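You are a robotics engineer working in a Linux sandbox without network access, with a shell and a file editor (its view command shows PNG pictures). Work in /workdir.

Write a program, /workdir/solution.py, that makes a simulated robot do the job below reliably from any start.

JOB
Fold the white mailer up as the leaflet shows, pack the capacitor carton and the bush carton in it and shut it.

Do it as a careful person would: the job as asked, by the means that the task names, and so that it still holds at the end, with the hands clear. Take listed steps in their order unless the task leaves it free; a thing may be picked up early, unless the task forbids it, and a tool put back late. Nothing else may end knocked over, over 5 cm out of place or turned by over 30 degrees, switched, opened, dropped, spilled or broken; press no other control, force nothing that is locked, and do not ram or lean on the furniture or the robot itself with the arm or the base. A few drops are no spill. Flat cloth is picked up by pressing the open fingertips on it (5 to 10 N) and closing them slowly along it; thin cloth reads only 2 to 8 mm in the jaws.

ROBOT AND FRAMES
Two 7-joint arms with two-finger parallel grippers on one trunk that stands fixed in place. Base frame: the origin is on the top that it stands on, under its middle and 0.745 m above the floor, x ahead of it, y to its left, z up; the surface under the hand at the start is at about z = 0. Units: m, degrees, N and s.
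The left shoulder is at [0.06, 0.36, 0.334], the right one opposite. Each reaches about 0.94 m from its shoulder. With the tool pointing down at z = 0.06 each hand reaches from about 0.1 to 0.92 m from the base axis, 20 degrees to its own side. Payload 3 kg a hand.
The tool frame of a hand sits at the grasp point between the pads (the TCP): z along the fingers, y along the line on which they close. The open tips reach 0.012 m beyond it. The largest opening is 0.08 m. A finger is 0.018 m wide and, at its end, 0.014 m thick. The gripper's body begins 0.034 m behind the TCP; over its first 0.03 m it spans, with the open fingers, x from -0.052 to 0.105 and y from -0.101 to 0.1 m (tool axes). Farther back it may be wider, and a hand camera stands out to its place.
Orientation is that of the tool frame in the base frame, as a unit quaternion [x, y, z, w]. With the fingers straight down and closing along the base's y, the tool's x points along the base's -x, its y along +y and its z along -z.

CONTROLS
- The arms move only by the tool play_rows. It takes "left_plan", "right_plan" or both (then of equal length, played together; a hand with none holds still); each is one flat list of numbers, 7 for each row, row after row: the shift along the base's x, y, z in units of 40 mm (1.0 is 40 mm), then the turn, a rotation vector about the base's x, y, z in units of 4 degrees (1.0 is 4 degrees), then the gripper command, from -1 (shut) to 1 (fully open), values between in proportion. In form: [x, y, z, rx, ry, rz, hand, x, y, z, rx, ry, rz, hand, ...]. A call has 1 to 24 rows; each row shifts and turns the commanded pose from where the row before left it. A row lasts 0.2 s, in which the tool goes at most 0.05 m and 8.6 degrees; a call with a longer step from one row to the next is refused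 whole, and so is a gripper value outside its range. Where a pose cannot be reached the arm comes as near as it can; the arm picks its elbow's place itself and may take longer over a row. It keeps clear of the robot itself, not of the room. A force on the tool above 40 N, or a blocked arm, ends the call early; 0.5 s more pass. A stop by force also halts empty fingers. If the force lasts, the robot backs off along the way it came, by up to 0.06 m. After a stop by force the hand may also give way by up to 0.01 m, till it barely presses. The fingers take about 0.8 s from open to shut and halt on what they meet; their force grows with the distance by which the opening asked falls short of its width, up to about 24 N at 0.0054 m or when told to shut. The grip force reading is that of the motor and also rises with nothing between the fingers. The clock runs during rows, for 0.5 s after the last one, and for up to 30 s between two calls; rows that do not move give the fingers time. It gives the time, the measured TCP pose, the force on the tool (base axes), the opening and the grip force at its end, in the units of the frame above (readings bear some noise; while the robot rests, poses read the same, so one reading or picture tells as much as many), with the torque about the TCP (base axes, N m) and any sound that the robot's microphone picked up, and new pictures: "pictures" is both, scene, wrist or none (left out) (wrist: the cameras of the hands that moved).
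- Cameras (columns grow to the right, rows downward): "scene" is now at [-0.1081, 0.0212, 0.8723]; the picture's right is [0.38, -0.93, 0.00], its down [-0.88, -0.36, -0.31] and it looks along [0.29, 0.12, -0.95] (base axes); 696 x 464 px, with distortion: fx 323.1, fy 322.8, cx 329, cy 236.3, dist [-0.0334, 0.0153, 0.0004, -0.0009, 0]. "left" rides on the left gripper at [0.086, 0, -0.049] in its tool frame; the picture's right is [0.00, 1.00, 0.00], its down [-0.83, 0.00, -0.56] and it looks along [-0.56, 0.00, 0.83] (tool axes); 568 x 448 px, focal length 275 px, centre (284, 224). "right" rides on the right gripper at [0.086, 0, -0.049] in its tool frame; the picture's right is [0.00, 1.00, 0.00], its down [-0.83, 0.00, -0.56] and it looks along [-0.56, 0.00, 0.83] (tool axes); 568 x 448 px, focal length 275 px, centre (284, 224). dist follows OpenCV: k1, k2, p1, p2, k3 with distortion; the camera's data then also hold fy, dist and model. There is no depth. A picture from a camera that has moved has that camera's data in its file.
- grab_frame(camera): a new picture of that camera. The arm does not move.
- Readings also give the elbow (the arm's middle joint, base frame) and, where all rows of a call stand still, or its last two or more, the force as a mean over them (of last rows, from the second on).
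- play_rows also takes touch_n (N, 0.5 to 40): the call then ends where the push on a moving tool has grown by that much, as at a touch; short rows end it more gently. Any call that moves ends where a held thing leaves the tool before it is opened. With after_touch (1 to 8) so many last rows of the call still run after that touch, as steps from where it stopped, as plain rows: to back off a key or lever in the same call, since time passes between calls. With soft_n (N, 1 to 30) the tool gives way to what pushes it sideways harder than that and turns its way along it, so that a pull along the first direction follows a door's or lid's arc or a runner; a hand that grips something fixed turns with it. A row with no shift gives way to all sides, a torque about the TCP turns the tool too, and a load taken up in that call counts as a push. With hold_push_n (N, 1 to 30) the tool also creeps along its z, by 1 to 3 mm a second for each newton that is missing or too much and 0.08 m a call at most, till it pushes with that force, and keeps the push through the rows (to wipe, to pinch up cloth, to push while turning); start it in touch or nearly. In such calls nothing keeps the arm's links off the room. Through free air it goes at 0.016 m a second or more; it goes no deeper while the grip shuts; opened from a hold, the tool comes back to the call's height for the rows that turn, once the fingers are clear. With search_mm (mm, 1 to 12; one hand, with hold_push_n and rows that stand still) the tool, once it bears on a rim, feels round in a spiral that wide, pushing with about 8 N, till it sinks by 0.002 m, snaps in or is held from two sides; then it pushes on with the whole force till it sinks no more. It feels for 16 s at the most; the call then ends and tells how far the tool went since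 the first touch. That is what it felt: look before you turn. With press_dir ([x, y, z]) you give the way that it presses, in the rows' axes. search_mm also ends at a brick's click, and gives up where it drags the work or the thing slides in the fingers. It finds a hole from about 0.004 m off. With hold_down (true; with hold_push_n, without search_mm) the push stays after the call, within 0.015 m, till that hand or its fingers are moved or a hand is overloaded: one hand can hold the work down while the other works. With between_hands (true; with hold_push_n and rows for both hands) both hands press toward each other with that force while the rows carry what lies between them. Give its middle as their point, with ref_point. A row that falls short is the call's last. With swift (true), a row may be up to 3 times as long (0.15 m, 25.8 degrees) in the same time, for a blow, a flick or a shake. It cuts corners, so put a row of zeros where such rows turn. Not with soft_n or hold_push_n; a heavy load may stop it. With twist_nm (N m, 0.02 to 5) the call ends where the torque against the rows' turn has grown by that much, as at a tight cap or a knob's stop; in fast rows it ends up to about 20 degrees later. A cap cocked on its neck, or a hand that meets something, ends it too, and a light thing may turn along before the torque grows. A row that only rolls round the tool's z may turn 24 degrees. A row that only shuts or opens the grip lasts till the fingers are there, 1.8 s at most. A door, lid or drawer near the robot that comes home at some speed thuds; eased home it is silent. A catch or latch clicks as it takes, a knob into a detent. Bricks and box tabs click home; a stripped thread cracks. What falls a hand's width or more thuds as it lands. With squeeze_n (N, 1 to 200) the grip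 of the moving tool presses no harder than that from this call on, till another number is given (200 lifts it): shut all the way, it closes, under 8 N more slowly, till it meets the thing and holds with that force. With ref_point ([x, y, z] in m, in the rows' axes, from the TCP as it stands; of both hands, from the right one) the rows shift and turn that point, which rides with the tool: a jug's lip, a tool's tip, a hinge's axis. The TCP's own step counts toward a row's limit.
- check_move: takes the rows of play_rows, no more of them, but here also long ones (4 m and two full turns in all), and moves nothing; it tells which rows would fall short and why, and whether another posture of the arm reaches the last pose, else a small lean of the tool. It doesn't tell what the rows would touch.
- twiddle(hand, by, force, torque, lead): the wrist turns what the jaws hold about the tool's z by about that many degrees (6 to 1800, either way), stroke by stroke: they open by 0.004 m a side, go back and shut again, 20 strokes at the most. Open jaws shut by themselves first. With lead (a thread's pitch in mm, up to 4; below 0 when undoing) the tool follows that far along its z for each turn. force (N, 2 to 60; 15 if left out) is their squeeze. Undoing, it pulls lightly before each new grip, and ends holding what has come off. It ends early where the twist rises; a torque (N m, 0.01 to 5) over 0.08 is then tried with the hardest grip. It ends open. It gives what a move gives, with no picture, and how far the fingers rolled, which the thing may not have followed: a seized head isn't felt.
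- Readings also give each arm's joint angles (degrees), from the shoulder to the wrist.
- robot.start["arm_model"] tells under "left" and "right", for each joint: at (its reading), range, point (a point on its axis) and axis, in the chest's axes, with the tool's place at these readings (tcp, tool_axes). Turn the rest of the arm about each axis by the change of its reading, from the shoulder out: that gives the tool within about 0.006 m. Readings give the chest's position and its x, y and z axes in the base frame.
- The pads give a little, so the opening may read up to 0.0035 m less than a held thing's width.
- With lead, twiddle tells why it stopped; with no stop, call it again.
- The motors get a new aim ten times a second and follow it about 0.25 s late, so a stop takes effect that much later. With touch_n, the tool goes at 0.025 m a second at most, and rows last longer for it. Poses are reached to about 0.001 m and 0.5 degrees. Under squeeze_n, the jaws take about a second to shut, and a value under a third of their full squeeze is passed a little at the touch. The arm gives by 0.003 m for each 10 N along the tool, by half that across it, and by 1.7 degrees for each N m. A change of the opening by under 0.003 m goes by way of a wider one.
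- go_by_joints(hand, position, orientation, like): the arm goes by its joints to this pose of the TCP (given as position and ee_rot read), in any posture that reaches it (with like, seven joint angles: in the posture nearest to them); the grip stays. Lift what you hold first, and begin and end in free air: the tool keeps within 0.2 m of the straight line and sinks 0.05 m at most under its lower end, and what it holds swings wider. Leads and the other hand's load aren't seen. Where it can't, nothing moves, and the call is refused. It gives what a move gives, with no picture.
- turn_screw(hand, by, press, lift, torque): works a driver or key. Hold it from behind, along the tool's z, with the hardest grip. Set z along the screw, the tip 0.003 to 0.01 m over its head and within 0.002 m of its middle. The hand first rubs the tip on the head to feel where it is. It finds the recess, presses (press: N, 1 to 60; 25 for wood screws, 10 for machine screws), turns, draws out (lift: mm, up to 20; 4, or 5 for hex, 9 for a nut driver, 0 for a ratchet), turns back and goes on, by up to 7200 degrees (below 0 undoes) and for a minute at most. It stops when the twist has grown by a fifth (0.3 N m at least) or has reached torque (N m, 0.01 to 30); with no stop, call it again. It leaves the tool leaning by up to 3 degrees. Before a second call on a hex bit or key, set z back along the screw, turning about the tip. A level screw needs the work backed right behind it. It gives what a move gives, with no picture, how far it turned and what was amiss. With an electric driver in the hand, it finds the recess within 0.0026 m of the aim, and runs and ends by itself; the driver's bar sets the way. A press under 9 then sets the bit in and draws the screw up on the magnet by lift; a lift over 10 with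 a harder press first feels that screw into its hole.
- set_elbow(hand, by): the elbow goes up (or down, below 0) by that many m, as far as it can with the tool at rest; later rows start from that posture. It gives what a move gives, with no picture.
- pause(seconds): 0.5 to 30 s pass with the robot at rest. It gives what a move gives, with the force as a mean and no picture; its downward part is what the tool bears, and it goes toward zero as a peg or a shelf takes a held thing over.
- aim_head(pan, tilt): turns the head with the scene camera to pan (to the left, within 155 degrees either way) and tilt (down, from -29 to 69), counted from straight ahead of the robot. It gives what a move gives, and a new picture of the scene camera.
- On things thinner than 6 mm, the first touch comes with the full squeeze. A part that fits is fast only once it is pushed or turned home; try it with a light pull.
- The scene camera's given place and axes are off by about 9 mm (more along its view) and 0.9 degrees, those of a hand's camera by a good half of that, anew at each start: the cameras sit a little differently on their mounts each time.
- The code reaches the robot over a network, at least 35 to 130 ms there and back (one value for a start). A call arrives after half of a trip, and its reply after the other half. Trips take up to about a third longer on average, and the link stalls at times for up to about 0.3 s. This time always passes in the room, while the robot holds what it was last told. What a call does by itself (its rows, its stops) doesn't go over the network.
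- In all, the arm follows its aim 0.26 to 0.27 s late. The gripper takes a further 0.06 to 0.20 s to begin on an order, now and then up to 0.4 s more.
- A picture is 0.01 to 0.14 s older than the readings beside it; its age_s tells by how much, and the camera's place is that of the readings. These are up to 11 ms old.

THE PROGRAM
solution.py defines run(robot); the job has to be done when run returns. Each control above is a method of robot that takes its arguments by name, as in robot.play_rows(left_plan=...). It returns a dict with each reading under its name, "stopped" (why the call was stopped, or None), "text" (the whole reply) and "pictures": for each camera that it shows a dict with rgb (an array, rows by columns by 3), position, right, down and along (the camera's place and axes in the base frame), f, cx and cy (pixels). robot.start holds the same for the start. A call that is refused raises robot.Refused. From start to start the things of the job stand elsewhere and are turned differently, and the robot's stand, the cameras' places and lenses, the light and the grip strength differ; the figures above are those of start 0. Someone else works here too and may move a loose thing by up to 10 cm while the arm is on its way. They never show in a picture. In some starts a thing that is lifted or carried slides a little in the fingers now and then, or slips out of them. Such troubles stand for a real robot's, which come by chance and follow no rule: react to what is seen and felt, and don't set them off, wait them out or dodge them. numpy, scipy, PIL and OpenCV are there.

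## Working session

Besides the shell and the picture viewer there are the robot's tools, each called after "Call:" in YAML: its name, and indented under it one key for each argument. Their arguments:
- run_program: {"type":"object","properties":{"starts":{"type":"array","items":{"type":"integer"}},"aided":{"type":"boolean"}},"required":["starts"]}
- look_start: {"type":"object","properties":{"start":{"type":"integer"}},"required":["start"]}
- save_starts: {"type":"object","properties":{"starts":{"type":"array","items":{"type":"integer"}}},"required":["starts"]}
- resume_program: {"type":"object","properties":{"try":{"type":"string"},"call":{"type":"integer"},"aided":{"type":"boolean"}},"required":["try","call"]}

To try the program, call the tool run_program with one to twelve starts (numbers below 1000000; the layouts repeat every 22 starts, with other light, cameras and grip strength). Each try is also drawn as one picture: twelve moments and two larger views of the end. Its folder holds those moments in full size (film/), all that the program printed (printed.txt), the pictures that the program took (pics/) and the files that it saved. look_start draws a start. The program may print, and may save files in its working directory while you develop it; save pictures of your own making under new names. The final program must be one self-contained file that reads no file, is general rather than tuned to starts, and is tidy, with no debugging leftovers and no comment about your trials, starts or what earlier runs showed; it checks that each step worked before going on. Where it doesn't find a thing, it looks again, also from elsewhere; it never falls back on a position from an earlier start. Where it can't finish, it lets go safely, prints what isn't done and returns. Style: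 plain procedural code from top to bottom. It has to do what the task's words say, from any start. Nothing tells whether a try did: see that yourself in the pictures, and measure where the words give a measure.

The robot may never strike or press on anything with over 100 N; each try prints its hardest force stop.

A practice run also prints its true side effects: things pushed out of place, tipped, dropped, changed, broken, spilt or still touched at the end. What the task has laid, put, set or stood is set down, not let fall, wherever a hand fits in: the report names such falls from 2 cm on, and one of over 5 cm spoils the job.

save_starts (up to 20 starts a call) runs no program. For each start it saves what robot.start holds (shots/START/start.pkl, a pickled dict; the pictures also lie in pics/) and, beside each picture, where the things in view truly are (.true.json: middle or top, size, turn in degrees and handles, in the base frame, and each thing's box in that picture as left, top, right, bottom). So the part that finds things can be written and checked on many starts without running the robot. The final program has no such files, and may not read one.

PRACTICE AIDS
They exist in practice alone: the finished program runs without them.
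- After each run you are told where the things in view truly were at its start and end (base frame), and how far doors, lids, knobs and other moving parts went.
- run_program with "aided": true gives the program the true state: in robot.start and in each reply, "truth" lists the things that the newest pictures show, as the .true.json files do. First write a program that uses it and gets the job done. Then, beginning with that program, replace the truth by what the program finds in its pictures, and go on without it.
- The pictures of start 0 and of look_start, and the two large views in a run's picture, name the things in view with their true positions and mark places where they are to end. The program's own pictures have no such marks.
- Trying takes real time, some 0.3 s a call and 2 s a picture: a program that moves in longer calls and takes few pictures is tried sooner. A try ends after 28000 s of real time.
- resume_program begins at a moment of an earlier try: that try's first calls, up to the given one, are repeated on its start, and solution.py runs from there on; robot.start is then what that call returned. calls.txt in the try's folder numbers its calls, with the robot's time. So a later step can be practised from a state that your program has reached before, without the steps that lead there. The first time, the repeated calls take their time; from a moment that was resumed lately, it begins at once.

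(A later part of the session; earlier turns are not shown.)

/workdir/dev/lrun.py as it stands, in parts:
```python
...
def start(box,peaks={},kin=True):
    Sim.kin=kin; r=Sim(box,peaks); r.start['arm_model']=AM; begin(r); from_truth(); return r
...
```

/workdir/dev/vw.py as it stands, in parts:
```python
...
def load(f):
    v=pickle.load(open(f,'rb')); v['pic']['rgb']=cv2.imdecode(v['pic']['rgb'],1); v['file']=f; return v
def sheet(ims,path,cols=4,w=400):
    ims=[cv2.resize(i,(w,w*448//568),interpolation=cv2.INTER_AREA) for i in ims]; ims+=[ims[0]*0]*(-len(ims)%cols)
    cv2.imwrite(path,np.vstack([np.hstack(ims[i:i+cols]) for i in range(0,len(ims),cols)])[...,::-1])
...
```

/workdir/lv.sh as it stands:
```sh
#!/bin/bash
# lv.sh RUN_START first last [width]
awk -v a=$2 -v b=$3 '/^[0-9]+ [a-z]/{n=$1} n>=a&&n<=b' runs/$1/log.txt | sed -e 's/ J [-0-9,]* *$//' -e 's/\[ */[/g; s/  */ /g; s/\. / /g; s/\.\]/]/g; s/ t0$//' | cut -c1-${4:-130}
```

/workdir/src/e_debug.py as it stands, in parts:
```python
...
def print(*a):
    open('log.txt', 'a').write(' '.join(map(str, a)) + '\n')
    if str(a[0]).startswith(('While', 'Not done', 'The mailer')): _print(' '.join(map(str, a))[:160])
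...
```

```bash
cd /workdir && cat /tmp/lrun.py; cat src/d_truth.py; cat dev/sim.py | cut -c1-260
```

```text
import sys,os; sys.path.insert(0,'/workdir/dev'); os.makedirs('/tmp/w',exist_ok=True); os.chdir('/tmp/w')
from sim import Sim
exec(open('/tmp/prog.py').read()); print=_print
import re
AM=eval(re.search(r'^AM = (.*)$',open('/workdir/dev/lib1.py').read(),re.M).group(1))
Sim.check_move=lambda s,**k:{'text':''}
def start(box,peaks={},kin=True):
    Sim.kin=kin; r=Sim(box,peaks); r.start['arm_model']=AM; begin(r); from_truth(); return r
def _se(s,hand,by):
    import kin; p=measured(hand); js=[posture(hand,p,w) for w in range(-60,61,10)]
    s.j[hand]=list(max(js,key=lambda j:kin.fk(hand,np.radians(j))[2][3][2])); return s.reply()
Sim.set_elbow=_se
import sim
OFF={**dict.fromkeys((1,14),(350,-450)),**dict.fromkeys((2,8,9,10,15),(350,-350)),**dict.fromkeys((7,12,13,17,18),(300,-400)),**dict.fromkeys((11,20),(400,-400))}
def layout(s):
    if s in OFF: x,y=OFF[s]; sim.BOXES['pole']=[((x+65,y+538,-99),(900,y+578,530))]
    else: sim.BOXES['pole']=[((-900,-578,-99),(-65,-538,530))]


def snap(camera, tag=''):
    r = now.robot.grab_frame(camera=camera); take_truth(r); save_view(r, camera, tag); return r
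def from_truth():
    b = true_box(); b[2] = now.box[2] + wrap(b[2] - now.box[2]); now.box = b
    for k, v in true_folds().items(): now.fold[k] = v
def look(hand, pose=None, expected=None, still=False):
    pose = np.array(WATCH[hand] if pose is None else pose, float)
    if np.abs(pose - now.aim[hand]).max() > 1: glide(hand, pose)
    now.fold.update(expected or {})
    before = now.box.copy(); snap(hand, expected); from_truth()
    check(not still or np.linalg.norm(now.box[:2] - before[:2]) < 15, 'the mailer has been moved')
def find_mailer(): snap('scene'); from_truth()
def calibrate(hand):
    side = SIDE[hand]
    if hand == 'right': glide('left', PARK['left']); glide('right', ASIDE)
    for x, y, heading in ((100, 0, 90), (100, 0, 0), (80, 120, 20)):
        look(hand, [*(now.box[:2] + [x, y]), 170, side * heading, 0, 0, 80])
    if hand == 'right': glide('right', ASIDE)
def spot_carton(name, camera):
    snap(camera, name); t = D.T.get(name)
    if not t: return False
    now.cartons[name] = SimpleNamespace(place=np.array([t['centre'][0]*1000, t['centre'][1]*1000, t['yaw']]), size=CARTONS[name]); return True
def search_carton(name):
    for c in ('scene', 'left', 'right'):
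        if spot_carton(name, c) and name == 'bush carton': return
def find_carton(name):
    approach(now.cartons[name].place); spot_carton(name, 'right')
"""local stand-in: blank + two floating hands"""
import re, numpy as np, mujoco, cv2, pickle, kin
from scipy.spatial.transform import Rotation as Rot
from scipy.spatial import ConvexHull
def prism(p,z0=-1.5,z1=1.5): return [(x,y,z) for x,y in p for z in (z0,z1)]
def rect(x0,x1,y0,y1): return [(x0,y0),(x1,y0),(x1,y1),(x0,y1)]
PAN=[('white mailer',None,None,None,0,[rect(-52.5,52.5,-79,79)]+[rect(a,b,79*s,83*s) for s in (1,-1) for a,b in ((-52.5,-38.2),(-16.7,16.7),(38.2,52.5))]+[rect(-52.5,52.5,83*s,88*s) for s in (1,-1)]),
 ('front wall','white mailer',(52.5,0),(0,-1),170,[rect(52.5,111,-85,85)]),('back wall','white mailer',(-52.5,0),(0,1),170,[rect(-111.5,-52.5,-85,85)]),
 ('lid','back wall',(-111.5,0),(0,1),154,[rect(-212.5,-111.5,-77,77)]),
 ('tuck flap','lid',(-212.5,0),(0,1),144,[[(x,y*s) for s in (1,-1) for x,y in ((-212.5,72),(-241,72),(-252,69),(-260,61),(-263,50))]])]
for s,n in ((1,'right'),(-1,'left')):
    for f,m in ((1,'front'),(-1,'back')):
        PAN.append((f'{n} {m} ear',m+' wall',(0,85*s),(s,0),53,[[(v*f,u*s) for u,v in ((85,55.5),(129,55.5),(132.5,59),(132.5,93),(108,107.5),(85,109))]]))
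    PAN+=[(n+' outer wall','white mailer',(0,88*s),(s,0),107,[rect(-53.6,53.6,88*s,147.5*s)]),(n+' wall top',n+' outer wall',(0,147.5*s),(s,0),100,[rect(-50,50,147.5*s,154*s)]),
      (n+' inner wall',n+' wall top',(0,154*s),(s,0),99,[[(49.5,154*s),(47,209.5*s),(-47,209.5*s),(-49.5,154*s)],rect(18.5,36.5,209.5*s,212*s),rect(-36.5,-18.5,209.5*s,212*s)]),
      (n+' lid wing','lid',(0,77*s),(s,0),90,[[(-v,u*s) for u,v in ((77,113.5),(90,117.5),(105,129),(115,141),(125.5,156),(125.5,187),(77,204))]])]
def blk(x0,x1,y0,y1,h0,h1): return prism(rect(x0,x1,y0,y1),-h0,-h1)
cam=[tuple(np.array([86,0,-61.3])+a*np.array([-.83,0,-.56])+[0,b,0]+c*np.array([-.56,0,.83])) for a in (-21,21) for b in (-21,21) for c in (-20,4)]
HAND={'body':blk(-20,20,-100,100,46,47)+blk(-30,30,-100,100,85,112),'block':blk(-52,-30,-17,17,56,98),'cam':cam,'arm':blk(20,95,-15,15,85,108),'wrist':prism([(44*np.cos(a),44*np.sin(a)) for a in np.arange(12)*np.pi/6],-112,-260)}
FING=lambda s:{'tip':blk(-9,9,0,14*s,0,18),'fin':blk(-8.5,8.5,2*s,13.5*s,17,18)+blk(-10,10,2*s,24*s,32,50)}
def build():
    A=[];M={}
    def g(n,v,ex=''):
        M[n]=V=np.array(v,float)
        if len(V)==8 and all(len(set(V[:,i]))==2 for i in range(3)): return f'<geom name="{n}" type="box" pos="{" ".join(map(str,V.mean(0)/1000))}" size="{" ".join(map(str,np.ptp(V,axis=0)/2000))}" {ex}/>'
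        A.append(f'<mesh name="{n}" vertex="{" ".join(f"{c/1000:.5f}" for p in v for c in p)}"/>'); return f'<geom name="{n}" type="mesh" mesh="{n}" {ex}/>'
    def body(P):
        n,par,pos,ax,L,ps=P
        j='<freejoint/>' if par is None else f'<joint name="{n}" pos="{pos[0]/1000} {pos[1]/1000} 0" axis="{ax[0]} {ax[1]} 0" damping="{L*2e-5}" armature="2e-5" frictionloss="{L*0.85e-3*0.1}" solimpfriction="0.999 0.9999 0.001"/>'
        return f'<body name="{n}">{j}'+''.join(g(f'{n}#{i}',prism(p),'density="180" conaffinity="3"') for i,p in enumerate(ps))+''.join(body(Q) for Q in PAN if Q[1]==n)+'</body>'
    W=body(PAN[0]);E=''
    for h in ('left','right'):
        W+=f'<body name="{h}" gravcomp="1" pos="1 0 1"><freejoint name="{h}"/><inertial pos="0 0 0" mass="1" diaginertia=".01 .01 .01"/>'+''.join(g(f'{h[0].upper()}.{k}',v) for k,v in HAND.items())
        for s in '+-': W+=f'<body name="{h}{s}" gravcomp="1"><joint name="{h}{s}" type="slide" axis="0 {s}1 0" range="0 .04" damping="300"/><inertial pos="0 0 0" mass=".1" diaginertia=".0001 .0001 .0001"/>'+''.join(g(f'{h[0].upper()}.{k}{s}',v) for k,v in FING
        W+=f'</body><body name="{h}5" mocap="true" pos="1 1 2"><geom name="{h[0].upper()}.bulge" size=".052" contype="2" conaffinity="0"/>'
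        W+='</body>'; E+=f'<joint joint1="{h}+" joint2="{h}-"/>'
    x=f'<mujoco><compiler angle="radian"/><option timestep="0.002" integrator="implicitfast" cone="elliptic" impratio="50" noslip_iterations="4"><flag multiccd="enable"/></option><default><geom friction="0.35" solref="0.006 1" solimp="0.97 0.995 0.001"/></defa
    return mujoco.MjModel.from_xml_string(x),M
BOXES={'pole':[((365,138,-99),(900,178,530)),((415,88,-99),(900,128,530)),((415,188,-99),(900,228,530)),((-900,-578,-99),(-65,-538,530))],'shelf':[((440,400,-99),(900,900,900))],'post':[((-22,-22,0),(22,22,900))],'shirt':[((230,190,0),(400,400,60))]}
def spheres(h,j):
    p,R,P,A=kin.fk(h,np.radians(j)); P=P*1000; sg=1 if h=='right' else -1; e=P[4]+A[4]*384*np.sign((P[3]-P[4])@A[4]); L=lambda a,b,r,n=6:[np.r_[a+(b-a)*t,r] for t in np.linspace(0,1,n)]
    tip=p*1000+R[:,2]*12.3; side=A[5]*sg
    out=L(P[1],P[2],60)+L(P[3]-55*A[3],P[3]+55*A[3],56,3)+L(e,(e+P[4])/2,58)+L((e+P[4])/2+70*side,P[4]+95*side,30)+L(P[4],P[4]+80*side,52,3)+L(tip-R[:,2]*125,tip-R[:,2]*258,44,4)
    return np.array(out+[np.r_[tip+R@v,0] for k in ('body','block','cam') for v in HAND[k]]+[np.r_[tip+R@[36*np.cos(a),36*np.sin(a),-301],4] for a in np.arange(16)*np.pi/8]+[np.r_[tip,9]])
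def clear(h,j):
    X=spheres(h,j); C,r=X[:,:3],X[:,3]; o={k:min((np.linalg.norm(C-np.clip(C,a,b),axis=1)-r).min() for a,b in v) for k,v in BOXES.items()}
    m=(C[:,2]-r<265)&(C[:,1]-r<90); edge=np.interp(C[:,1],[-400,-320,-272,-115,0,20,90],[335,342,354,383,360,375,375])
    o['leaf']=min(((edge+.577*C[:,2]-C[:,0])*.866-r)[m],default=99); return o
class Sim:
    class Refused(Exception): pass
    hide='tip./(front$|floor|.outer|.inner|.wing)|ear/.(outer|walltop|inner)'
    def __init__(s,box=(240,0,0),peaks={},hands=None):
        s.m,s.M=build(); s.d=d=mujoco.MjData(s.m); s.c={}; s.con={}; s.views=[]; s.sq={'left':24,'right':24}; s.j={'left':[0,0,0,130,0,50,-90],'right':[0,0,0,130,0,50,0]}; s.warn={}
        d.qpos[:3]=box[0]/1000,box[1]/1000,.0015; d.qpos[3:7]=np.roll(Rot.from_euler('z',box[2],degrees=True).as_quat(),1)
        s.J=[s.m.joint(P[0]) for P in PAN[1:]]; s.qa=np.array([j.qposadr[0] for j in s.J]); s.ji=np.array([j.id for j in s.J]); s.My=np.array([P[4]*0.78e-3 for P in PAN[1:]])
        s.peak=np.radians([peaks.get(P[0],10) for P in PAN[1:]]); s.crease(); d.qpos[s.qa]=s.m.qpos_spring[s.qa]
        for h,y in (('left',.3),('right',-.38)): s.put(h,np.array([.48,y,.34]),Rot.from_euler('z',90 if y>0 else -180,degrees=True).as_matrix()@np.diag([1.,-1,-1]),.08)
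        s.start=s.reply(); s.warn={}
    def save(s,f): pickle.dump((s.d.qpos,s.peak,s.c,s.j),open(f'/tmp/{f}.pk','wb'))
    def load(s,f): s.d.qpos[:],s.peak,s.c,s.j=pickle.load(open(f'/tmp/{f}.pk','rb')); s.crease(); mujoco.mj_forward(s.m,s.d); s.start=s.reply(); return s
    def arm(s,h,p,R):
        s.j[h],e,P=kin.ik(h,p,R,s.j[h]); j=s.j[h]; W=lambda k,v:s.warn.__setitem__(k,max(v,s.warn.get(k,0))); t=h[0].upper()
        if e>1e-3: W(t+'-SHORT',e*1000)
        if j[3]>172.5: W(t+'j4',j[3])
        if j[5]<-27: W(t+'j6-',-j[5])
        if abs(j[4])>75: W(t+'j5',abs(j[4]))
        for k,v in clear(h,j).items():
            if v<12: s.warn[t+k]=min(v,s.warn.get(t+k,99))
        s.d.mocap_pos[int(h=='right')]=P[4]+kin.fk(h,np.radians(j))[3][5]*(.08 if h=='right' else -.08)
    def gaps(s):
        G={t:[s.m.geom(f'{t}.{k}').id for k in ('body','block','cam','wrist','bulge','fin+','fin-')] for t in 'LR'}
        d,a,b=min((mujoco.mj_geomDistance(s.m,s.d,a,b,.04,None),a,b) for a in G['L'] for b in G['R'])
        if 0!=d<min(.03,s.warn.get('gap',(1,))[0]): s.warn['gap']=(d,s.m.geom(a).name+s.m.geom(b).name)
    def put(s,h,p,R,g):
        s.arm(h,p,R)
        s.c[h]=[p,R,g]; s.d.joint(h).qpos[:]=np.r_[p+R[:,2]*.0123,np.roll(Rot.from_matrix(R).as_quat(),1)]
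        for k in '+-': s.d.joint(h+k).qpos=g/2
        mujoco.mj_forward(s.m,s.d)
    def crease(s):
        s.peak=np.maximum(s.peak,s.d.qpos[s.qa]); rest=0.56*(s.peak-0.1745); s.m.qpos_spring[s.qa]=rest; s.m.jnt_stiffness[s.ji]=s.My/(s.peak-rest)
    kin=False; dev={}
    def run(s,to,n=100):
        if s.kin:
            for h in to: s.put(h,*to[h])
            return s.gaps()
        d=s.d; m=s.m; a={h:list(v) for h,v in s.c.items()}; s.c.update(to); H=[]; e=np.zeros(3); f6=np.zeros(6)
        m0=d.mocap_pos.copy()
        for h in to: s.arm(h,*to[h][:2])
        m1=d.mocap_pos.copy(); s.gaps()
        for h in a:
            t=np.arange(1,n+1)[:,None]/n; R=Rot.from_rotvec(t*Rot.from_matrix(s.c[h][1]@a[h][1].T).as_rotvec())*Rot.from_matrix(a[h][1])
            H.append((m.joint(h).qposadr[0],m.joint(h).dofadr[0],a[h][0]+t*(s.c[h][0]-a[h][0])+R.apply([0,0,.0123]),np.ascontiguousarray(np.roll(R.as_quat(),1,1)),a[h][2]+t[:,0]*(s.c[h][2]-a[h][2]),s.sq[h]))
        for k in range(n):
            for q,v,P,Q,G,sq in H:
                d.qfrc_applied[v:v+3]=2700*(P[k]-d.qpos[q:q+3])-100*d.qvel[v:v+3]; mujoco.mju_subQuat(e,Q[k],d.qpos[q+3:q+7]); d.qfrc_applied[v+3:v+6]=34*e-1.1*d.qvel[v+3:v+6]
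                d.qfrc_applied[v+6:v+8]=.75*min(max(4400*(G[k]-(G[k]<1e-4)*.005-d.qpos[q+7]-d.qpos[q+8]),-sq),24)
            d.mocap_pos[:]=m0+(m1-m0)*(k+1)/n; mujoco.mj_step(m,d)
            if k%5==0:
                s.crease()
                for i in range(d.ncon):
                    n1,n2=sorted(m.geom(g).name.split('#')[0] for g in d.contact[i].geom)
                    if n1[1]=='.' or 'table' not in (n1,n2):
                        mujoco.mj_contactForce(m,d,i,f6); s.con[n1,n2]=max(s.con.get((n1,n2),0),f6[0])
    def reply(s):
        d=s.d; r={'text':'','stopped':None,'chest position':[0,0,.334]}
        for h in s.c:
            b=d.body(h); R=b.xmat.reshape(3,3); p=b.xpos-R[:,2]*.0123; az=np.degrees(np.arctan2(R[1,0],R[0,0])); sg=1 if h=='left' else -1; az=(sg*az+110)%360-110
            r.update({h+'_position':p,h+'_ee_rot':Rot.from_matrix(R).as_quat(),h+'_width':float(d.joint(h+'+').qpos[0]+d.joint(h+'-').qpos[0]),h+'_ft_force':2700*(p-s.c[h][0]),h+'_joint angles':s.j[h],h+'_finger_force':20*(s.c[h][2]<1e-4)})
        R=d.body('white mailer').xmat.reshape(3,3)
        r['truth']=[{'name':'white mailer','centre':d.qpos[:3].copy(),'yaw':90+np.degrees(np.arctan2(R[1,0],R[0,0])),'tilt':round(np.degrees(np.arccos(min(R[2,2],1))))}]+[{'name':j.name,'now':np.degrees(d.qpos[j.qposadr[0]])} for j in s.J]
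        return r
    def play_rows(s,left_plan=None,right_plan=None,squeeze_n=None,**kw):
        pl={h:np.reshape(v,(-1,7)) for h,v in (('left',left_plan),('right',right_plan)) if v}
        if squeeze_n:
            for h in pl: s.sq[h]=min(squeeze_n,24)
        for i in range(len(next(iter(pl.values())))):
            if 'hold_push_n' in kw and not s.kin:
                h=next(iter(pl)); u=np.array(kw['press_dir']); pl[h][i,:3]+=u*(kw['hold_push_n']+s.reply()[h+'_ft_force']@u)*.0003/.04
            s.run({h:[s.c[h][0]+v[i,:3]*.04,Rot.from_rotvec(v[i,3:6]*4,degrees=True).as_matrix()@s.c[h][1],(v[i,6]+1)*.04] for h,v in pl.items()})
        s.run({},200); return s.reply()
    def go_by_joints(s,hand,position,orientation,like=None):
        p,R=np.array(position),Rot.from_quat(orientation).as_matrix()
        if s.kin:
            p0=s.c[hand][0]
            for j in np.linspace(s.j[hand],like,6)[1:-1]:
                a,b,_,_=kin.fk(hand,np.radians(j)); s.j[hand]=j; s.dev={hand:np.linalg.norm(np.linspace(p0,p,50)-a,axis=1).min()*1000}; s.put(hand,a,b,s.c[hand][2]); s.gaps()
            s.dev={}
        s.j[hand]=like or s.j[hand]
        if np.linalg.norm(p-s.c[hand][0])<.04 and not s.kin: s.run({hand:[p,R,s.c[hand][2]]}); s.warn['~'+hand[0]]=s.warn.get('~'+hand[0],0)+1
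        else: s.put(hand,p,R,s.c[hand][2]); s.gaps()
        return s.reply()
    def pause(s,seconds): s.run({},100); return s.reply()
    def grab_frame(s,camera): return s.reply()
    def contacts(s):
        ab=lambda n:n if n[1]=='.' else n.replace('right ','+').replace('left ','-').replace(' wall','').replace('white mailer','floor').replace('lid wing','wing').replace(' ','')
        o=' '.join(f'{ab(a)}/{ab(b)}:{f:.1f}' for (a,b),f in sorted(s.con.items()) if f>.15 and (a[:2]!=b[:2] or a[1]!='.') and not re.search(s.hide,ab(a)+'/'+ab(b))); s.con={}; o+=''.join(f' !{k}'+(f'{v[0]*1000:.0f}{v[1]}' if k=='gap' else f':{v:.0f}') for k,
    def draw(s,tag='',views=((0,8),(90,8),(35,35)),size=320,sc=1.0,at=(0,0,60)):
        out=[]; c=s.d.qpos[:3]*1000+at
        for az,el in views:
            V=Rot.from_euler('zy',[-az,el],degrees=True).as_matrix(); im=np.full((size,size,3),255,np.uint8); zb=np.full((size,size),-1e9); yy,xx=np.mgrid[:size,:size]
            for n,v in s.M.items():
                b=s.d.body(s.m.geom(n).bodyid[0]); p=(v@b.xmat.reshape(3,3).T+b.xpos*1000-c)@V.T*sc; p=np.c_[size/2+p[:,1],size/2-p[:,2],p[:,0]]; H=ConvexHull(p)
                col=np.array((255,150,90) if n[:2]=='L.' else (110,110,255) if n[:2]=='R.' else (90,220,120) if 'ear' in n else (60,220,240) if 'wing' in n or 'tuck' in n else (240,170,240) if 'inner' in n else (220,220,220))
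                for t,e in zip(H.simplices,H.equations):
                    if e[2]<1e-3: continue
                    mk=np.zeros((size,size),np.uint8); cv2.fillConvexPoly(mk,np.round(p[t,:2]).astype(np.int32),1); z=np.clip(-(e[0]*xx+e[1]*yy+e[3])/e[2],p[t,2].min(),p[t,2].max()); mk=(mk>0)&(z>zb); zb[mk]=z[mk]; im[mk]=col*(.62+.38*(e[:3]@[.4,-.7,.59]))
            cv2.putText(im,f'{tag} az{az}',(3,12),0,.4,(0,0,0)); out.append(im)
        s.views.append(np.vstack(out))
    def write(s,f='/tmp/v.png'): n=min(len(v) for v in s.views); cv2.imwrite(f,np.hstack([v[:n] for v in s.views[-5:]]))
```

```bash
cd /workdir && cat > /tmp/c1.py <<'E'
import pickle,numpy as np,cv2
rows=[]
for s in range(22):
    st=pickle.load(open(f'/workdir/shots/{s}/start.pkl','rb'))
    rows.append(np.hstack([cv2.putText(cv2.resize(st['pictures'][c]['rgb'],(130,100),interpolation=3),f'{s}{c[0]}',(2,12),0,.4,(255,0,255)) for c in ('scene','left','right')]))
rows+= [0*rows[0]]*2
cv2.imwrite('/tmp/sheet.png',np.vstack([np.hstack(rows[i:i+4]) for i in range(0,24,4)])[...,::-1])
E
python3 /tmp/c1.py; cat /tmp/e7.py; cat /tmp/e8.py; cat /tmp/e3.py; cat /tmp/e5.py; cat /tmp/e6.py
```

```text
exec(open('/workdir/dev/ev.py').read())
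M=pickle.load(open('/tmp/M.pkl','rb'))
def one(f):
    p=peek(f); out=[]
    if not isinstance(p['tag'],str) and 'pack' not in p['step']: return out
    v,w=setup(f); now.mounts[v['camera']]=M.get((f.split('/')[-2].split('_')[1],v['camera']),np.zeros(6))*('pack' in p['step'])
    for n in CARTONS:
        L.clear(); t0=time.time(); ok=spot_carton(n,v['camera']); t=v['truth'].get(n,dict(centre=[9,9,9],yaw=0)); _,_,size,sc,pl=L[-1] if ok else L[0]
        e=np.full(3,999.) if pl is None else pl-[t['centre'][0]*1000,t['centre'][1]*1000,t['yaw']]; e[2]=wrap(e[2],180)
        u=project(w,to_camera(w,np.zeros((1,3))),np.r_[np.multiply(t['centre'],1000),1][None,None])[0,0]
        out.append((f[14:-4].replace('_start','.').replace('/v0','.')+v['camera'][0]+n[0].upper(),ok,sc,e,n==p['tag'] and v['camera']=='right' and 'find' not in p['step'],time.time()-t0,size[2]))
    return out
from multiprocessing import Pool
r=sum(Pool(2).map(one,[f for r in sys.argv[1:] for f in files(r)]),[])
F=lambda x:f'{x[0]} {x[2]:.2f} {np.round(x[3]).astype(int)}{x[6] if x[6]>20 else ""}'.replace('  ',' ')
print('false:',*[F(x) for x in r if x[1] and np.abs(x[3][:2]).max()>25],sep='; ')
print('missed:',*[F(x) for x in r if x[4] and x[2]<.7],sep='; ')
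g=[x for x in r if x[4] and x[1]]; print('close',len(g),np.percentile(np.abs([x[3] for x in g]),[50,90,100],axis=0).ravel(),np.percentile([x[2]*100 for x in g],[0,10,50]),'t',max(x[5] for x in r))
print('off:',*[F(x) for x in g if np.abs(x[3]).max()>8],sep='; ')
print('near false',sorted([round(x[2],2).item() for x in r if not x[1] and x[2] and np.abs(x[3][:2]).max()>40])[-8:])
for c in 'sl': print(c,'true',[(x[0][2:],round(x[2]*100)) for x in r if c in x[0] and np.abs(x[3][:2]).max()<30 and x[0][-4:-2] in ('02','03') and x[0][2]!='4'].__repr__().replace("'","").replace(',',''))
exec(open('/workdir/dev/ev.py').read())
o=[]
for a in sys.argv[1:]:
    r,st,n=a.split('.'); v,w=setup(f'/workdir/runs/{r}_start{st}/v0{n}.pkl'); im=v['pic']['rgb'].copy(); now.mounts=v['mounts']
    for nm in CARTONS:
        sc,pl=fit_carton(w,carton_evidence(w,nm),CARTONS[nm]); t=v['truth'].get(nm)
        for q,c in ((pl,(255,0,0)),(t and np.r_[np.multiply(t['centre'][:2],1000),t['yaw']],(0,0,255))):
          if q is not None:
            u=project(w,to_camera(w,q[None]),np.c_[np.array([[1,1,2],[1,-1,2],[-1,-1,2],[-1,1,2]])*CARTONS[nm]/2,[1]*4][None])[0]; cv2.polylines(im,[np.int32(u*8)],True,c,1,16,3)
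    o.append(im)
sheet(o,'/tmp/sheet.png',3,540)
exec(open('/workdir/dev/ev.py').read())
M=pickle.load(open('/tmp/M.pkl','rb'))
def one(f):
    p=peek(f); st=f.split('/')[-2].split('_')[1]
    if isinstance(p['tag'],str) or (st,p['camera']) not in M or 'measuring' in p['step']: return
    v,w=setup(f); now.mounts[v['camera']]=M[st,v['camera']]; ex=v['tag'] or {}
    for sd in (1,-1):
        if ex.get(('outer',sd))==40: now.fold.update({('outer',sd):43,('top',sd):1,('inner',sd):30})
    now.latched={(k,sd) for sd in (1,-1) for k in ('outer','top','inner','front ear','back ear') if now.fold['outer',sd]>85 and ('outer',sd) not in ex}
    for sd in (1,-1):
        if now.fold['top',sd]==32: now.fold.update({('top',sd):0,('inner',sd):30}); v['tf'][NAMES.index(('top',sd))]=0; v['tf'][NAMES.index(('inner',sd))]=30
    if 'back' in ex: ex=[k for k in ex if k[0] in ('outer',) or isinstance(k,str)]
    t0=time.time(); locate(v['camera'],ex); s=L[-1][1].state; t=time.time()-t0; e=s[:3]-v['tb']; fe=s[3:20]-v['tf']; m=match(w,s)[::-1]
    txt=f"{f[14:-4].replace('_start','.').replace('/v0','.')} {v['camera'][0]} {v['step'][:4]}{v['step'][-9:]} e{e} p{v['box']-v['tb']} m{m[0]:.2f} {m[1]:.0f} "+' '.join(f'{short(k)}={a:.0f}/{b:.0f}' for k,a,b in zip(NAMES,s[3:20],v['tf']) if abs(a-b)>6)
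    bad=np.abs(e[:2]).max()>2.9 or abs(e[2])>1.3 or np.abs(fe).max()>8 or m[0]<.6
    return txt.replace('  ',' '),bad,e,t,m,draw(w,s,txt[:12]) if bad else None
from multiprocessing import Pool
fs=[f for r in sys.argv[1:] for f in files(r)]
r=[x for x in Pool(2).map(one,fs) if x]
for x in r:
    if x[1]: print(x[0])
print(len(r),'sd',np.std([x[2] for x in r],0),'med',np.median(np.abs([x[2] for x in r]),0),'t',np.mean([x[3] for x in r]),'m',np.percentile([x[4][0]*100 for x in r],[0,5,25,50]))
o=[x[5] for x in r if x[1]]
if o: sheet(o[:12],'/tmp/sheet.png',4,490)
exec(open('/workdir/dev/ev.py').read())
M=pickle.load(open('/tmp/M.pkl','rb')); o=[]
for a in sys.argv[1:]:
    r,st,n=a.split('.'); v,w=setup(f'/workdir/runs/{r}_start{st}/v0{n}.pkl'); m=now.mounts[v['camera']]=M.get(('start'+st,v['camera']),v['mounts'][v['camera']])
    k=np.r_[v['tb'],v['tf'],m]; s=refine([w],k,k,np.r_[1,1,.3,[.01]*17,[.001]*6],(3,2,2)); o.append(draw(w,s,a+str(s[:3]-k[:3]),s=3))
sheet(o,'/tmp/sheet.png',3,660)
exec(open('/workdir/dev/ev.py').read())
import json
now.calibrated=set()
def shot(i):
    s=pickle.load(open(f'/workdir/shots/{i}/start.pkl','rb')); T={}
    for f in glob.glob(f'/workdir/shots/{i}/**/*.true.json',recursive=True):
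        j=json.load(open(f)); T.update({t['name']:t for t in (j if isinstance(j,list) else j['things'])})
    class Q:
        def grab_frame(q,camera): return s
    now.robot=Q(); now.reading=s; now.fold=dict.fromkeys(PANELS,0.); now.holder=None; now.cartons={}; return T
def one(a):
    L.clear()
    if isinstance(a,int): T=shot(a)
    else: now.robot=Rob(); T=setup(a)[0]['truth']
    t=T['white mailer']; t0=time.time()
    try: spot_blank('scene')
    except Exception as e: return f'{a} {e!r}'
    e=now.box-[t['centre'][0]*1000,t['centre'][1]*1000,t['yaw']-90]; e[2]=wrap(e[2])
    return f'{str(a)[-16:-9] or a} {L[-1][0].camera[0]} {np.abs(e).max():.0f} {L[0][1].share:.2f}'
from multiprocessing import Pool
print('; '.join(Pool(2).map(one,list(range(22))+glob.glob('/workdir/runs/11[56]*/v001.pkl'))))
```

View /tmp/sheet.png

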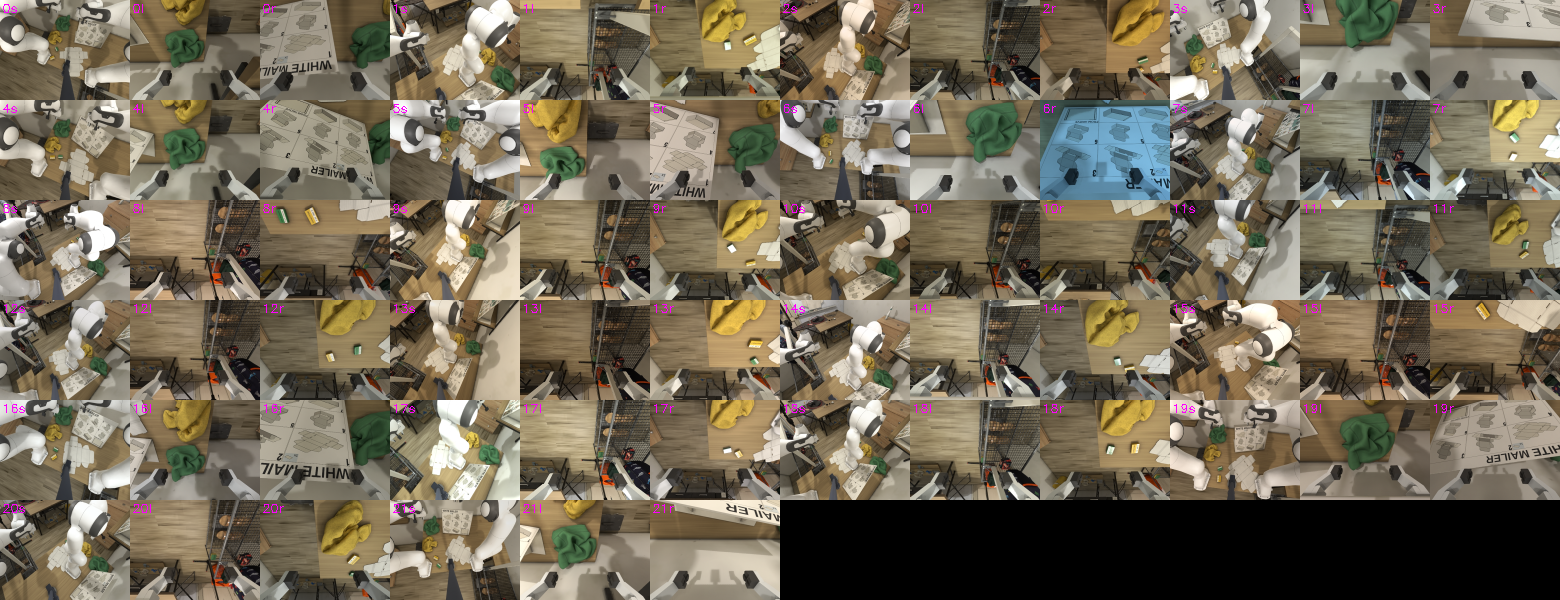

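Call:
save_starts:
  starts: [22,23,24,25,26,27,28,29,30,31,32,33,34,35,36,37,38,39,40,41]

```text
shots/22: start.pkl, pics/000_scene.true.json, pics/000_right.true.json, pics/000_left.true.json
shots/23: start.pkl, pics/000_scene.true.json, pics/000_right.true.json, pics/000_left.true.json
shots/24: start.pkl, pics/000_scene.true.json, pics/000_right.true.json, pics/000_left.true.json
shots/25: start.pkl, pics/000_scene.true.json, pics/000_right.true.json, pics/000_left.true.json
shots/26: start.pkl, pics/000_scene.true.json, pics/000_right.true.json, pics/000_left.true.json
shots/27: start.pkl, pics/000_scene.true.json, pics/000_right.true.json, pics/000_left.true.json
shots/28: start.pkl, pics/000_scene.true.json, pics/000_right.true.json, pics/000_left.true.json
shots/29: start.pkl, pics/000_scene.true.json, pics/000_right.true.json, pics/000_left.true.json
shots/30: start.pkl, pics/000_scene.true.json, pics/000_right.true.json, pics/000_left.true.json
shots/31: start.pkl, pics/000_scene.true.json, pics/000_right.true.json, pics/000_left.true.json
shots/32: start.pkl, pics/000_scene.true.json, pics/000_right.true.json, pics/000_left.true.json
shots/33: start.pkl, pics/000_scene.true.json, pics/000_right.true.json, pics/000_left.true.json
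shots/34: start.pkl, pics/000_scene.true.json, pics/000_right.true.json, pics/000_left.true.json
shots/35: start.pkl, pics/000_scene.true.json, pics/000_right.true.json, pics/000_left.true.json
shots/36: start.pkl, pics/000_scene.true.json, pics/000_right.true.json, pics/000_left.true.json
shots/37: start.pkl, pics/000_scene.true.json, pics/000_right.true.json, pics/000_left.true.json
shots/38: start.pkl, pics/000_scene.true.json, pics/000_right.true.json, pics/000_left.true.json
shots/39: start.pkl, pics/000_scene.true.json, pics/000_right.true.json, pics/000_left.true.json
shots/40: start.pkl, pics/000_scene.true.json, pics/000_right.true.json, pics/000_left.true.json
shots/41: start.pkl, pics/000_scene.true.json, pics/000_right.true.json, pics/000_left.true.json
```

Call:
save_starts:
  starts: [42,43,44,45,46,47,48,49,50,51,52,53,54,55,56,57,58,59,60,61]

```text
shots/42: start.pkl, pics/000_scene.true.json, pics/000_right.true.json, pics/000_left.true.json
shots/43: start.pkl, pics/000_scene.true.json, pics/000_right.true.json, pics/000_left.true.json
shots/44: start.pkl, pics/000_scene.true.json, pics/000_right.true.json, pics/000_left.true.json
shots/45: start.pkl, pics/000_scene.true.json, pics/000_right.true.json, pics/000_left.true.json
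shots/46: start.pkl, pics/000_scene.true.json, pics/000_right.true.json, pics/000_left.true.json
shots/47: start.pkl, pics/000_scene.true.json, pics/000_right.true.json, pics/000_left.true.json
shots/48: start.pkl, pics/000_scene.true.json, pics/000_right.true.json, pics/000_left.true.json
shots/49: start.pkl, pics/000_scene.true.json, pics/000_right.true.json, pics/000_left.true.json
shots/50: start.pkl, pics/000_scene.true.json, pics/000_right.true.json, pics/000_left.true.json
shots/51: start.pkl, pics/000_scene.true.json, pics/000_right.true.json, pics/000_left.true.json
shots/52: start.pkl, pics/000_scene.true.json, pics/000_right.true.json, pics/000_left.true.json
shots/53: start.pkl, pics/000_scene.true.json, pics/000_right.true.json, pics/000_left.true.json
shots/54: start.pkl, pics/000_scene.true.json, pics/000_right.true.json, pics/000_left.true.json
shots/55: start.pkl, pics/000_scene.true.json, pics/000_right.true.json, pics/000_left.true.json
shots/56: start.pkl, pics/000_scene.true.json, pics/000_right.true.json, pics/000_left.true.json
shots/57: start.pkl, pics/000_scene.true.json, pics/000_right.true.json, pics/000_left.true.json
shots/58: start.pkl, pics/000_scene.true.json, pics/000_right.true.json, pics/000_left.true.json
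shots/59: start.pkl, pics/000_scene.true.json, pics/000_right.true.json, pics/000_left.true.json
shots/60: start.pkl, pics/000_scene.true.json, pics/000_right.true.json, pics/000_left.true.json
shots/61: start.pkl, pics/000_scene.true.json, pics/000_right.true.json, pics/000_left.true.json
```

```bash
cd /workdir && cat > /tmp/c1.py <<'E'
import pickle,numpy as np,cv2
rows=[]
for s in range(22,62):
    st=pickle.load(open(f'/workdir/shots/{s}/start.pkl','rb'))
    rows.append(np.hstack([cv2.putText(cv2.resize(st['pictures'][c]['rgb'],(104,80),interpolation=3),f'{s}{c[0]}',(2,12),0,.4,(255,0,255)) for c in ('scene','left','right')]))
cv2.imwrite('/tmp/sheet.png',np.vstack([np.hstack(rows[i:i+5]) for i in range(0,40,5)])[...,::-1])
E
python3 /tmp/c1.py
```

```text
(no output)
```

View /tmp/sheet.png

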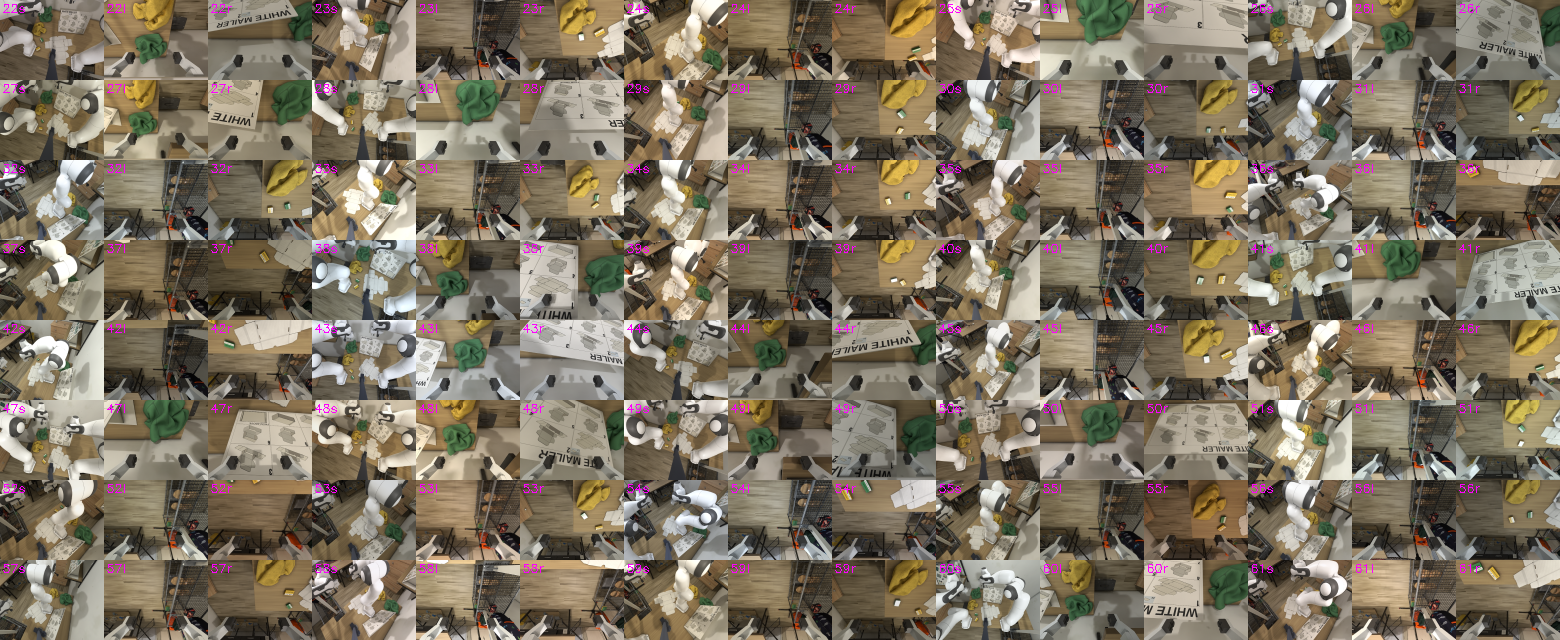

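```bash
cd /workdir && cat > /tmp/c2.py <<'E'
import pickle,numpy as np,cv2,json,glob
np.set_printoptions(precision=2,suppress=True,linewidth=200)
def T(i):
    T={}
    for f in glob.glob(f'/workdir/shots/{i}/**/*.true.json',recursive=True):
        j=json.load(open(f)); T.update({t['name']:t for t in (j if isinstance(j,list) else j['things'])})
    return T
for s in (0,1,2,3,7,19):
    print(s,[(np.round(np.array(T(i)['white mailer']['centre'][:2])*1000).tolist(),T(i)['white mailer']['yaw']) for i in (s,s+22,s+44) if i<62])
out={}
for s in range(62):
    st=pickle.load(open(f'/workdir/shots/{s}/start.pkl','rb'))
    for c in ('scene','left','right'):
        rgb=cv2.blur(st['pictures'][c]['rgb'],(5,5)).astype(float)+1
        p=rgb.reshape(-1,3) if c=='scene' else rgb[-8:].reshape(-1,3)
        p=p[p.max(1)<245]; p=p[p[:,2]>=np.percentile(p[:,2],92 if c=='scene' else 50)]
        w=np.median(p,0); out.setdefault(c,[]).append((w[0]/w[1],w[2]/w[1],w[1]))
for c,v in out.items():
    v=np.array(v); print(c,np.percentile(v,[0,5,50,95,100],axis=0).T.tolist().__repr__()[:0],np.percentile(v,[0,5,50,95,100],axis=0).T.ravel(), np.argsort(v[:,1]/v[:,0])[[0,1,-3,-2,-1]])
o=[]
for s in (6,7,55,37):
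    st=pickle.load(open(f'/workdir/shots/{s}/start.pkl','rb')); o.append(st['pictures']['right']['rgb'][280:])
cv2.imwrite('/tmp/sheet.png',np.vstack([np.hstack(o[:2]),np.hstack(o[2:])])[...,::-1])
E
python3 /tmp/c2.py
```

```text
0 [([190.0, -55.0], 111.0), ([190.0, -55.0], 111.0), ([190.0, -55.0], 111.0)]
1 [([283.0, -330.0], 123.0), ([283.0, -330.0], 123.0), ([283.0, -330.0], 123.0)]
2 [([250.0, -258.0], 125.0), ([250.0, -258.0], 125.0), ([250.0, -258.0], 125.0)]
3 [([186.0, -77.0], 162.0), ([186.0, -76.0], 162.0), ([186.0, -77.0], 162.0)]
7 [([199.0, -273.0], 80.0), ([199.0, -273.0], 80.0), ([199.0, -273.0], 80.0)]
19 [([183.0, -98.0], 132.0), ([183.0, -98.0], 132.0)]
scene  [  0.95   0.98   1.02   1.08   1.1    0.86   0.88   0.95   1.01   1.04 188.   197.25 217.   233.9  235.  ] [ 2 15 54 43 38]
left  [  0.94   0.99   1.05   1.14   1.17   0.81   0.82   0.91   0.96   0.98 118.   135.3  165.   194.   207.  ] [13 15 51 43  7]
right  [  0.67   0.96   1.05   1.15   1.2    0.78   0.8    0.88   0.96   1.19 105.   111.1  137.   159.85 185.  ] [55 24  7 41  6]
```

View /tmp/sheet.png

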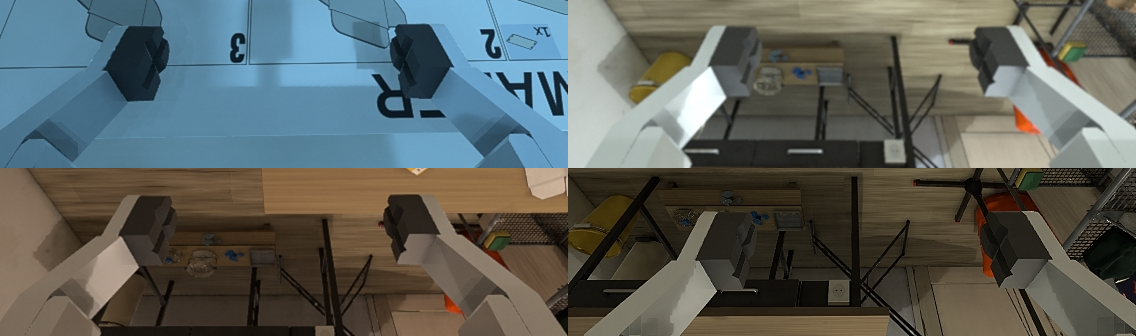

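```bash
cd /workdir && ./lv.sh 124_start19 0 3 210; ./lv.sh 124_start0 0 3 150; grep -n "TROUBLE r\|gripped" runs/124_start19/log.txt; cat tx.py; ./tx.py 124_start4 135 143 l | cut -c1-200;  ./tx.py 124_start4 172 183 l | cut -c1-200
```

```text
0 finding the things t 1.1 box [0 0 0]
 v1s m0.71 e[-14.1 7.5 -0.9] p107
 v4 capa 0.59 h18 [31 165 188] e [-7 8 2]
 v7 bush 0.89 h17 [136 169 114] e [-7 6 1]
1 clearing the table t 16.2 box [168.9 -90.5 41.1]
 v8 bush 0.85 h17 [146 159 112] e [3 -4 -1]
 v9 bush 0.80 h17 [144 159 114] e [1 -4 1]
 gripped -66 0 r 145,205,8 F 0,-0,0 w36 @183,-98,42
 v10 bush 0.88 h17 [186 185 136] e [1 -4 0]
 v11 capa 0.76 h18 [46 153 188] e [8 -4 2]
 v12 capa 0.69 h18 [40 155 184] e [2 -2 -2]
 gripped 4 0 r 65,270,7 F 0,0,0 w40 @183,-98,42
 !! ["right hand out of reach, approached as far as the arm can: row 2 (row 2: the arm would meet the robot's body; short by 0.011 m and 5.0 degrees)"]
 !! ["right hand out of reach, approached as far as the arm can: row 1 (row 1: the arm would meet the robot's body; short by 0.011 m and 6.0 degrees)"]
While clearing the table: out of reach
 TROUBLE l 427,93,330 F -0,-0,0 w80 @183,-98,42
 TROUBLE r 68,269,31 F -1,0,-1 w40 @183,-98,42
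 !! ["right hand out of reach, approached as far as the arm can: row 1 (row 1: the arm would meet the robot's body; short by 0.003 m and 0.0 degrees)"]
While drawing back the right hand: out of reach
 !! ["right hand out of reach, approached as far as the arm can: row 1 (row 1: the arm would meet the robot's body; short by 0.014 m and 0.0 degrees)"]
While drawing back the right hand: out of reach
1 clearing the table t 64.8 box [168.9 -90.5 41.1]
 v13 bush 0.87 h17 [187 184 136] e [2 -5 0]
 v14 capa 0.74 h18 [49 154 184] e [7 -3 0]
 v15 capa 0.38 h18 [52 167 328] e [10 10 -36]
 v15 capa 0.16 h40 [45 162 6] e [3 5 2]
 v15 capa 0.14 h62 [92 160 138] e [50 3 -46]
While clearing the table: the capacitor carton is no longer there
 TROUBLE l 427,93,330 F 1,-0,0 w80 @183,-98,42
 TROUBLE r 69,264,66 F 0,0,-0 w65 @183,-98,42
1 clearing the table t 83.0 box [168.9 -90.5 41.1]
 v16 bush 0.87 h17 [186 185 136] e [1 -4 0]
 v17 capa 0.74 h18 [49 152 184] e [7 -5 0]
 v18 capa 0.71 h18 [44 155 184] e [2 -2 0]
 gripped 4 0 r 67,268,7 F 0,-0,0 w40 @183,-98,42
 !! ["right hand out of reach, approached as far as the arm can: row 2 (row 2: the arm would meet the robot's body; short by 0.01 m and 5.0 degrees)"]
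 !! ["right hand out of reach, approached as far as the arm can: row 1 (row 1: the arm would meet the robot's body; short by 0.014 m and 6.0 degrees)"]
While clearing the table: out of reach
 TROUBLE l 427,93,330 F -1,-0,0 w80 @183,-98,42
 TROUBLE r 68,268,31 F 1,0,-1 w40 @183,-98,42
Not done: clearing the table, measuring the left camera, placing the blank, measuring the right camera, raising the front wall, creasing the back wall, raising the back wall, folding the left ears, raising the 
0 finding the things t 1.0 box [0 0 0]
 v1s m0.79 e[-12.2 -7.3 0.8] p100
 v4 capa 0.82 h18 [38 223 314] e [3 -5 1]
 v7 bush 0.76 h17 [153 207 232] e [-17 -8 1]
1 clearing the table t 15.1 box [177.8 -62.3 21.8]
 v8 bush 0.85 h17 [175 215 232] e [5 0 1]
 v9 bush 0.80 h17 [173 216 230] e [3 1 -1]
 gripped -40 0 r 100,260,8 F -0,-0,-0 w55 @190,-55,21
 v10 bush 0.98 h17 [191 187 274] e [6 0 0]
 v11 capa 0.79 h18 [35 228 314] e [0 0 1]
 v12 capa 0.58 h18 [53 213 312] e [18 -15 -1]
While clearing the table: the capacitor carton has been moved
 TROUBLE l 354,205,330 F 0,-2,0 w80 @190,-55,21
 TROUBLE r -20,295,69 F 0,0,0 w64 @190,-55,21
1 clearing the table t 60.1 box [177.8 -62.3 21.8]
 v13 bush 0.96 h17 [191 187 274] e [6 0 0]
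 v14 capa 0.79 h18 [34 228 314] e [-1 0 1]
 v15 capa 0.56 h18 [53 213 312] e [18 -15 -1]
 v15 capa 0.31 h40 [71 184 106] e [36 -44 -27]
 v15 capa 0.21 h62 [93 139 100] e [58 -89 -33]
While clearing the table: the capacitor carton is no longer there
 TROUBLE l 354,205,330 F -0,0,-1 w80 @190,-55,21
 TROUBLE r -18,293,70 F 0,1,0 w64 @190,-55,21
1 clearing the table t 80.3 box [177.8 -62.3 21.8]
 v16 bush 0.97 h17 [191 187 274] e [6 0 0]
 v17 capa 0.78 h18 [35 227 312] e [0 -1 -1]
 v18 capa 0.57 h18 [53 213 312] e [18 -15 -1]
While clearing the table: the capacitor carton has been moved
 TROUBLE l 354,205,330 F 0,0,0 w80 @190,-55,21
 TROUBLE r -19,294,69 F 0,1,-0 w64 @190,-55,21
Not done: clearing the table, measuring the left camera, placing the blank, measuring the right camera, raising the front wall, creasing the back wall
8:  gripped -66 0 r 145,205,8 F 0,-0,0 w36  @183,-98,42 t0 J 79,31,2,130,-2,19,-32 
12:  gripped 4 0 r 65,270,7 F 0,0,0 w40  @183,-98,42 t0 J 48,40,38,128,-53,30,-55 
17:  TROUBLE r 68,269,31 F -1,0,-1 w40  @183,-98,42 t0 J 46,37,42,129,-50,32,-56 
30:  TROUBLE r 69,264,66 F 0,0,-0 w65  @183,-98,42 t0 J 48,28,40,132,-37,31,-67 
35:  gripped 4 0 r 67,268,7 F 0,-0,0 w40  @183,-98,42 t0 J 50,39,37,128,-51,29,-57 
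40:  TROUBLE r 68,268,31 F 1,0,-1 w40  @183,-98,42 t0 J 47,36,40,129,-47,31,-58 
#!/usr/bin/env python3
import sys,glob,re
d=glob.glob('/workdir/runs/'+sys.argv[1]+'*')[0]; t0,t1=float(sys.argv[2]),float(sys.argv[3]); hands=sys.argv[4] if len(sys.argv)>4 else 'lr'
for b in open(d+'/texts.txt').read().split('\n====\n'):
    m=re.search(r'time_s: ([\d.]+)',b)
    if not m or not t0<=float(m.group(1))<=t1: continue
    g=lambda k:(re.search(k+r': (.*)',b) or [0,'[]'])[1]
    I=lambda k,s=1:','.join(f'{v*s:.0f}' for v in eval(g(k)))
    o=m.group(1)
    for h in ('left','right'):
        if h[0] in hands: o+=f" | {h[0]} {I(h+'_position',1000)} F{I(h+'_ft_force')} J{I(h+'_joint angles')} E{I(h+'_elbow',1000)}"
    print(o,' '.join(l[:70] for l in b.split('\n') if any(w in l for w in ('short','leant','heard','stopped'))))
136.6 | l 148,-46,20 F0,-0,-0 J82,30,2,129,-24,54,-13 E91,134,565 
138.3 | l 148,-46,20 F-0,0,1 J82,30,2,129,-24,54,-13 E91,134,565 
140.1 | l 148,-46,20 F1,-1,-0 J82,30,2,129,-24,54,-13 E91,134,565 
141.7 | l 148,-46,85 F0,-1,1 J81,20,4,132,-22,61,-16 E83,176,600 
142.9 | l 148,-46,85 F1,1,-0 J81,20,4,132,-22,61,-16 E83,176,600 
172.8 | l 149,-49,105 F-0,-1,0 J83,18,2,131,-21,63,-17 E82,186,608 
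175.0 | l 148,-47,22 F0,0,0 J84,30,-0,129,-23,54,-14 E82,132,567 
176.8 | l 149,-47,17 F-0,1,1 J84,30,-0,129,-23,53,-14 E87,129,561 
178.5 | l 149,-47,17 F-0,0,0 J84,30,-0,129,-23,53,-14 E87,129,561 
179.3 | l 149,-47,18 F0,1,-0 J84,30,-0,129,-23,54,-14 E85,130,568 
180.5 | l 161,-41,18 F-0,-0,-0 J83,30,-1,130,-24,53,-15 E87,134,566 
182.1 | l 200,-53,17 F1,0,1 J82,30,-3,130,-34,49,-22 E95,134,565 
```

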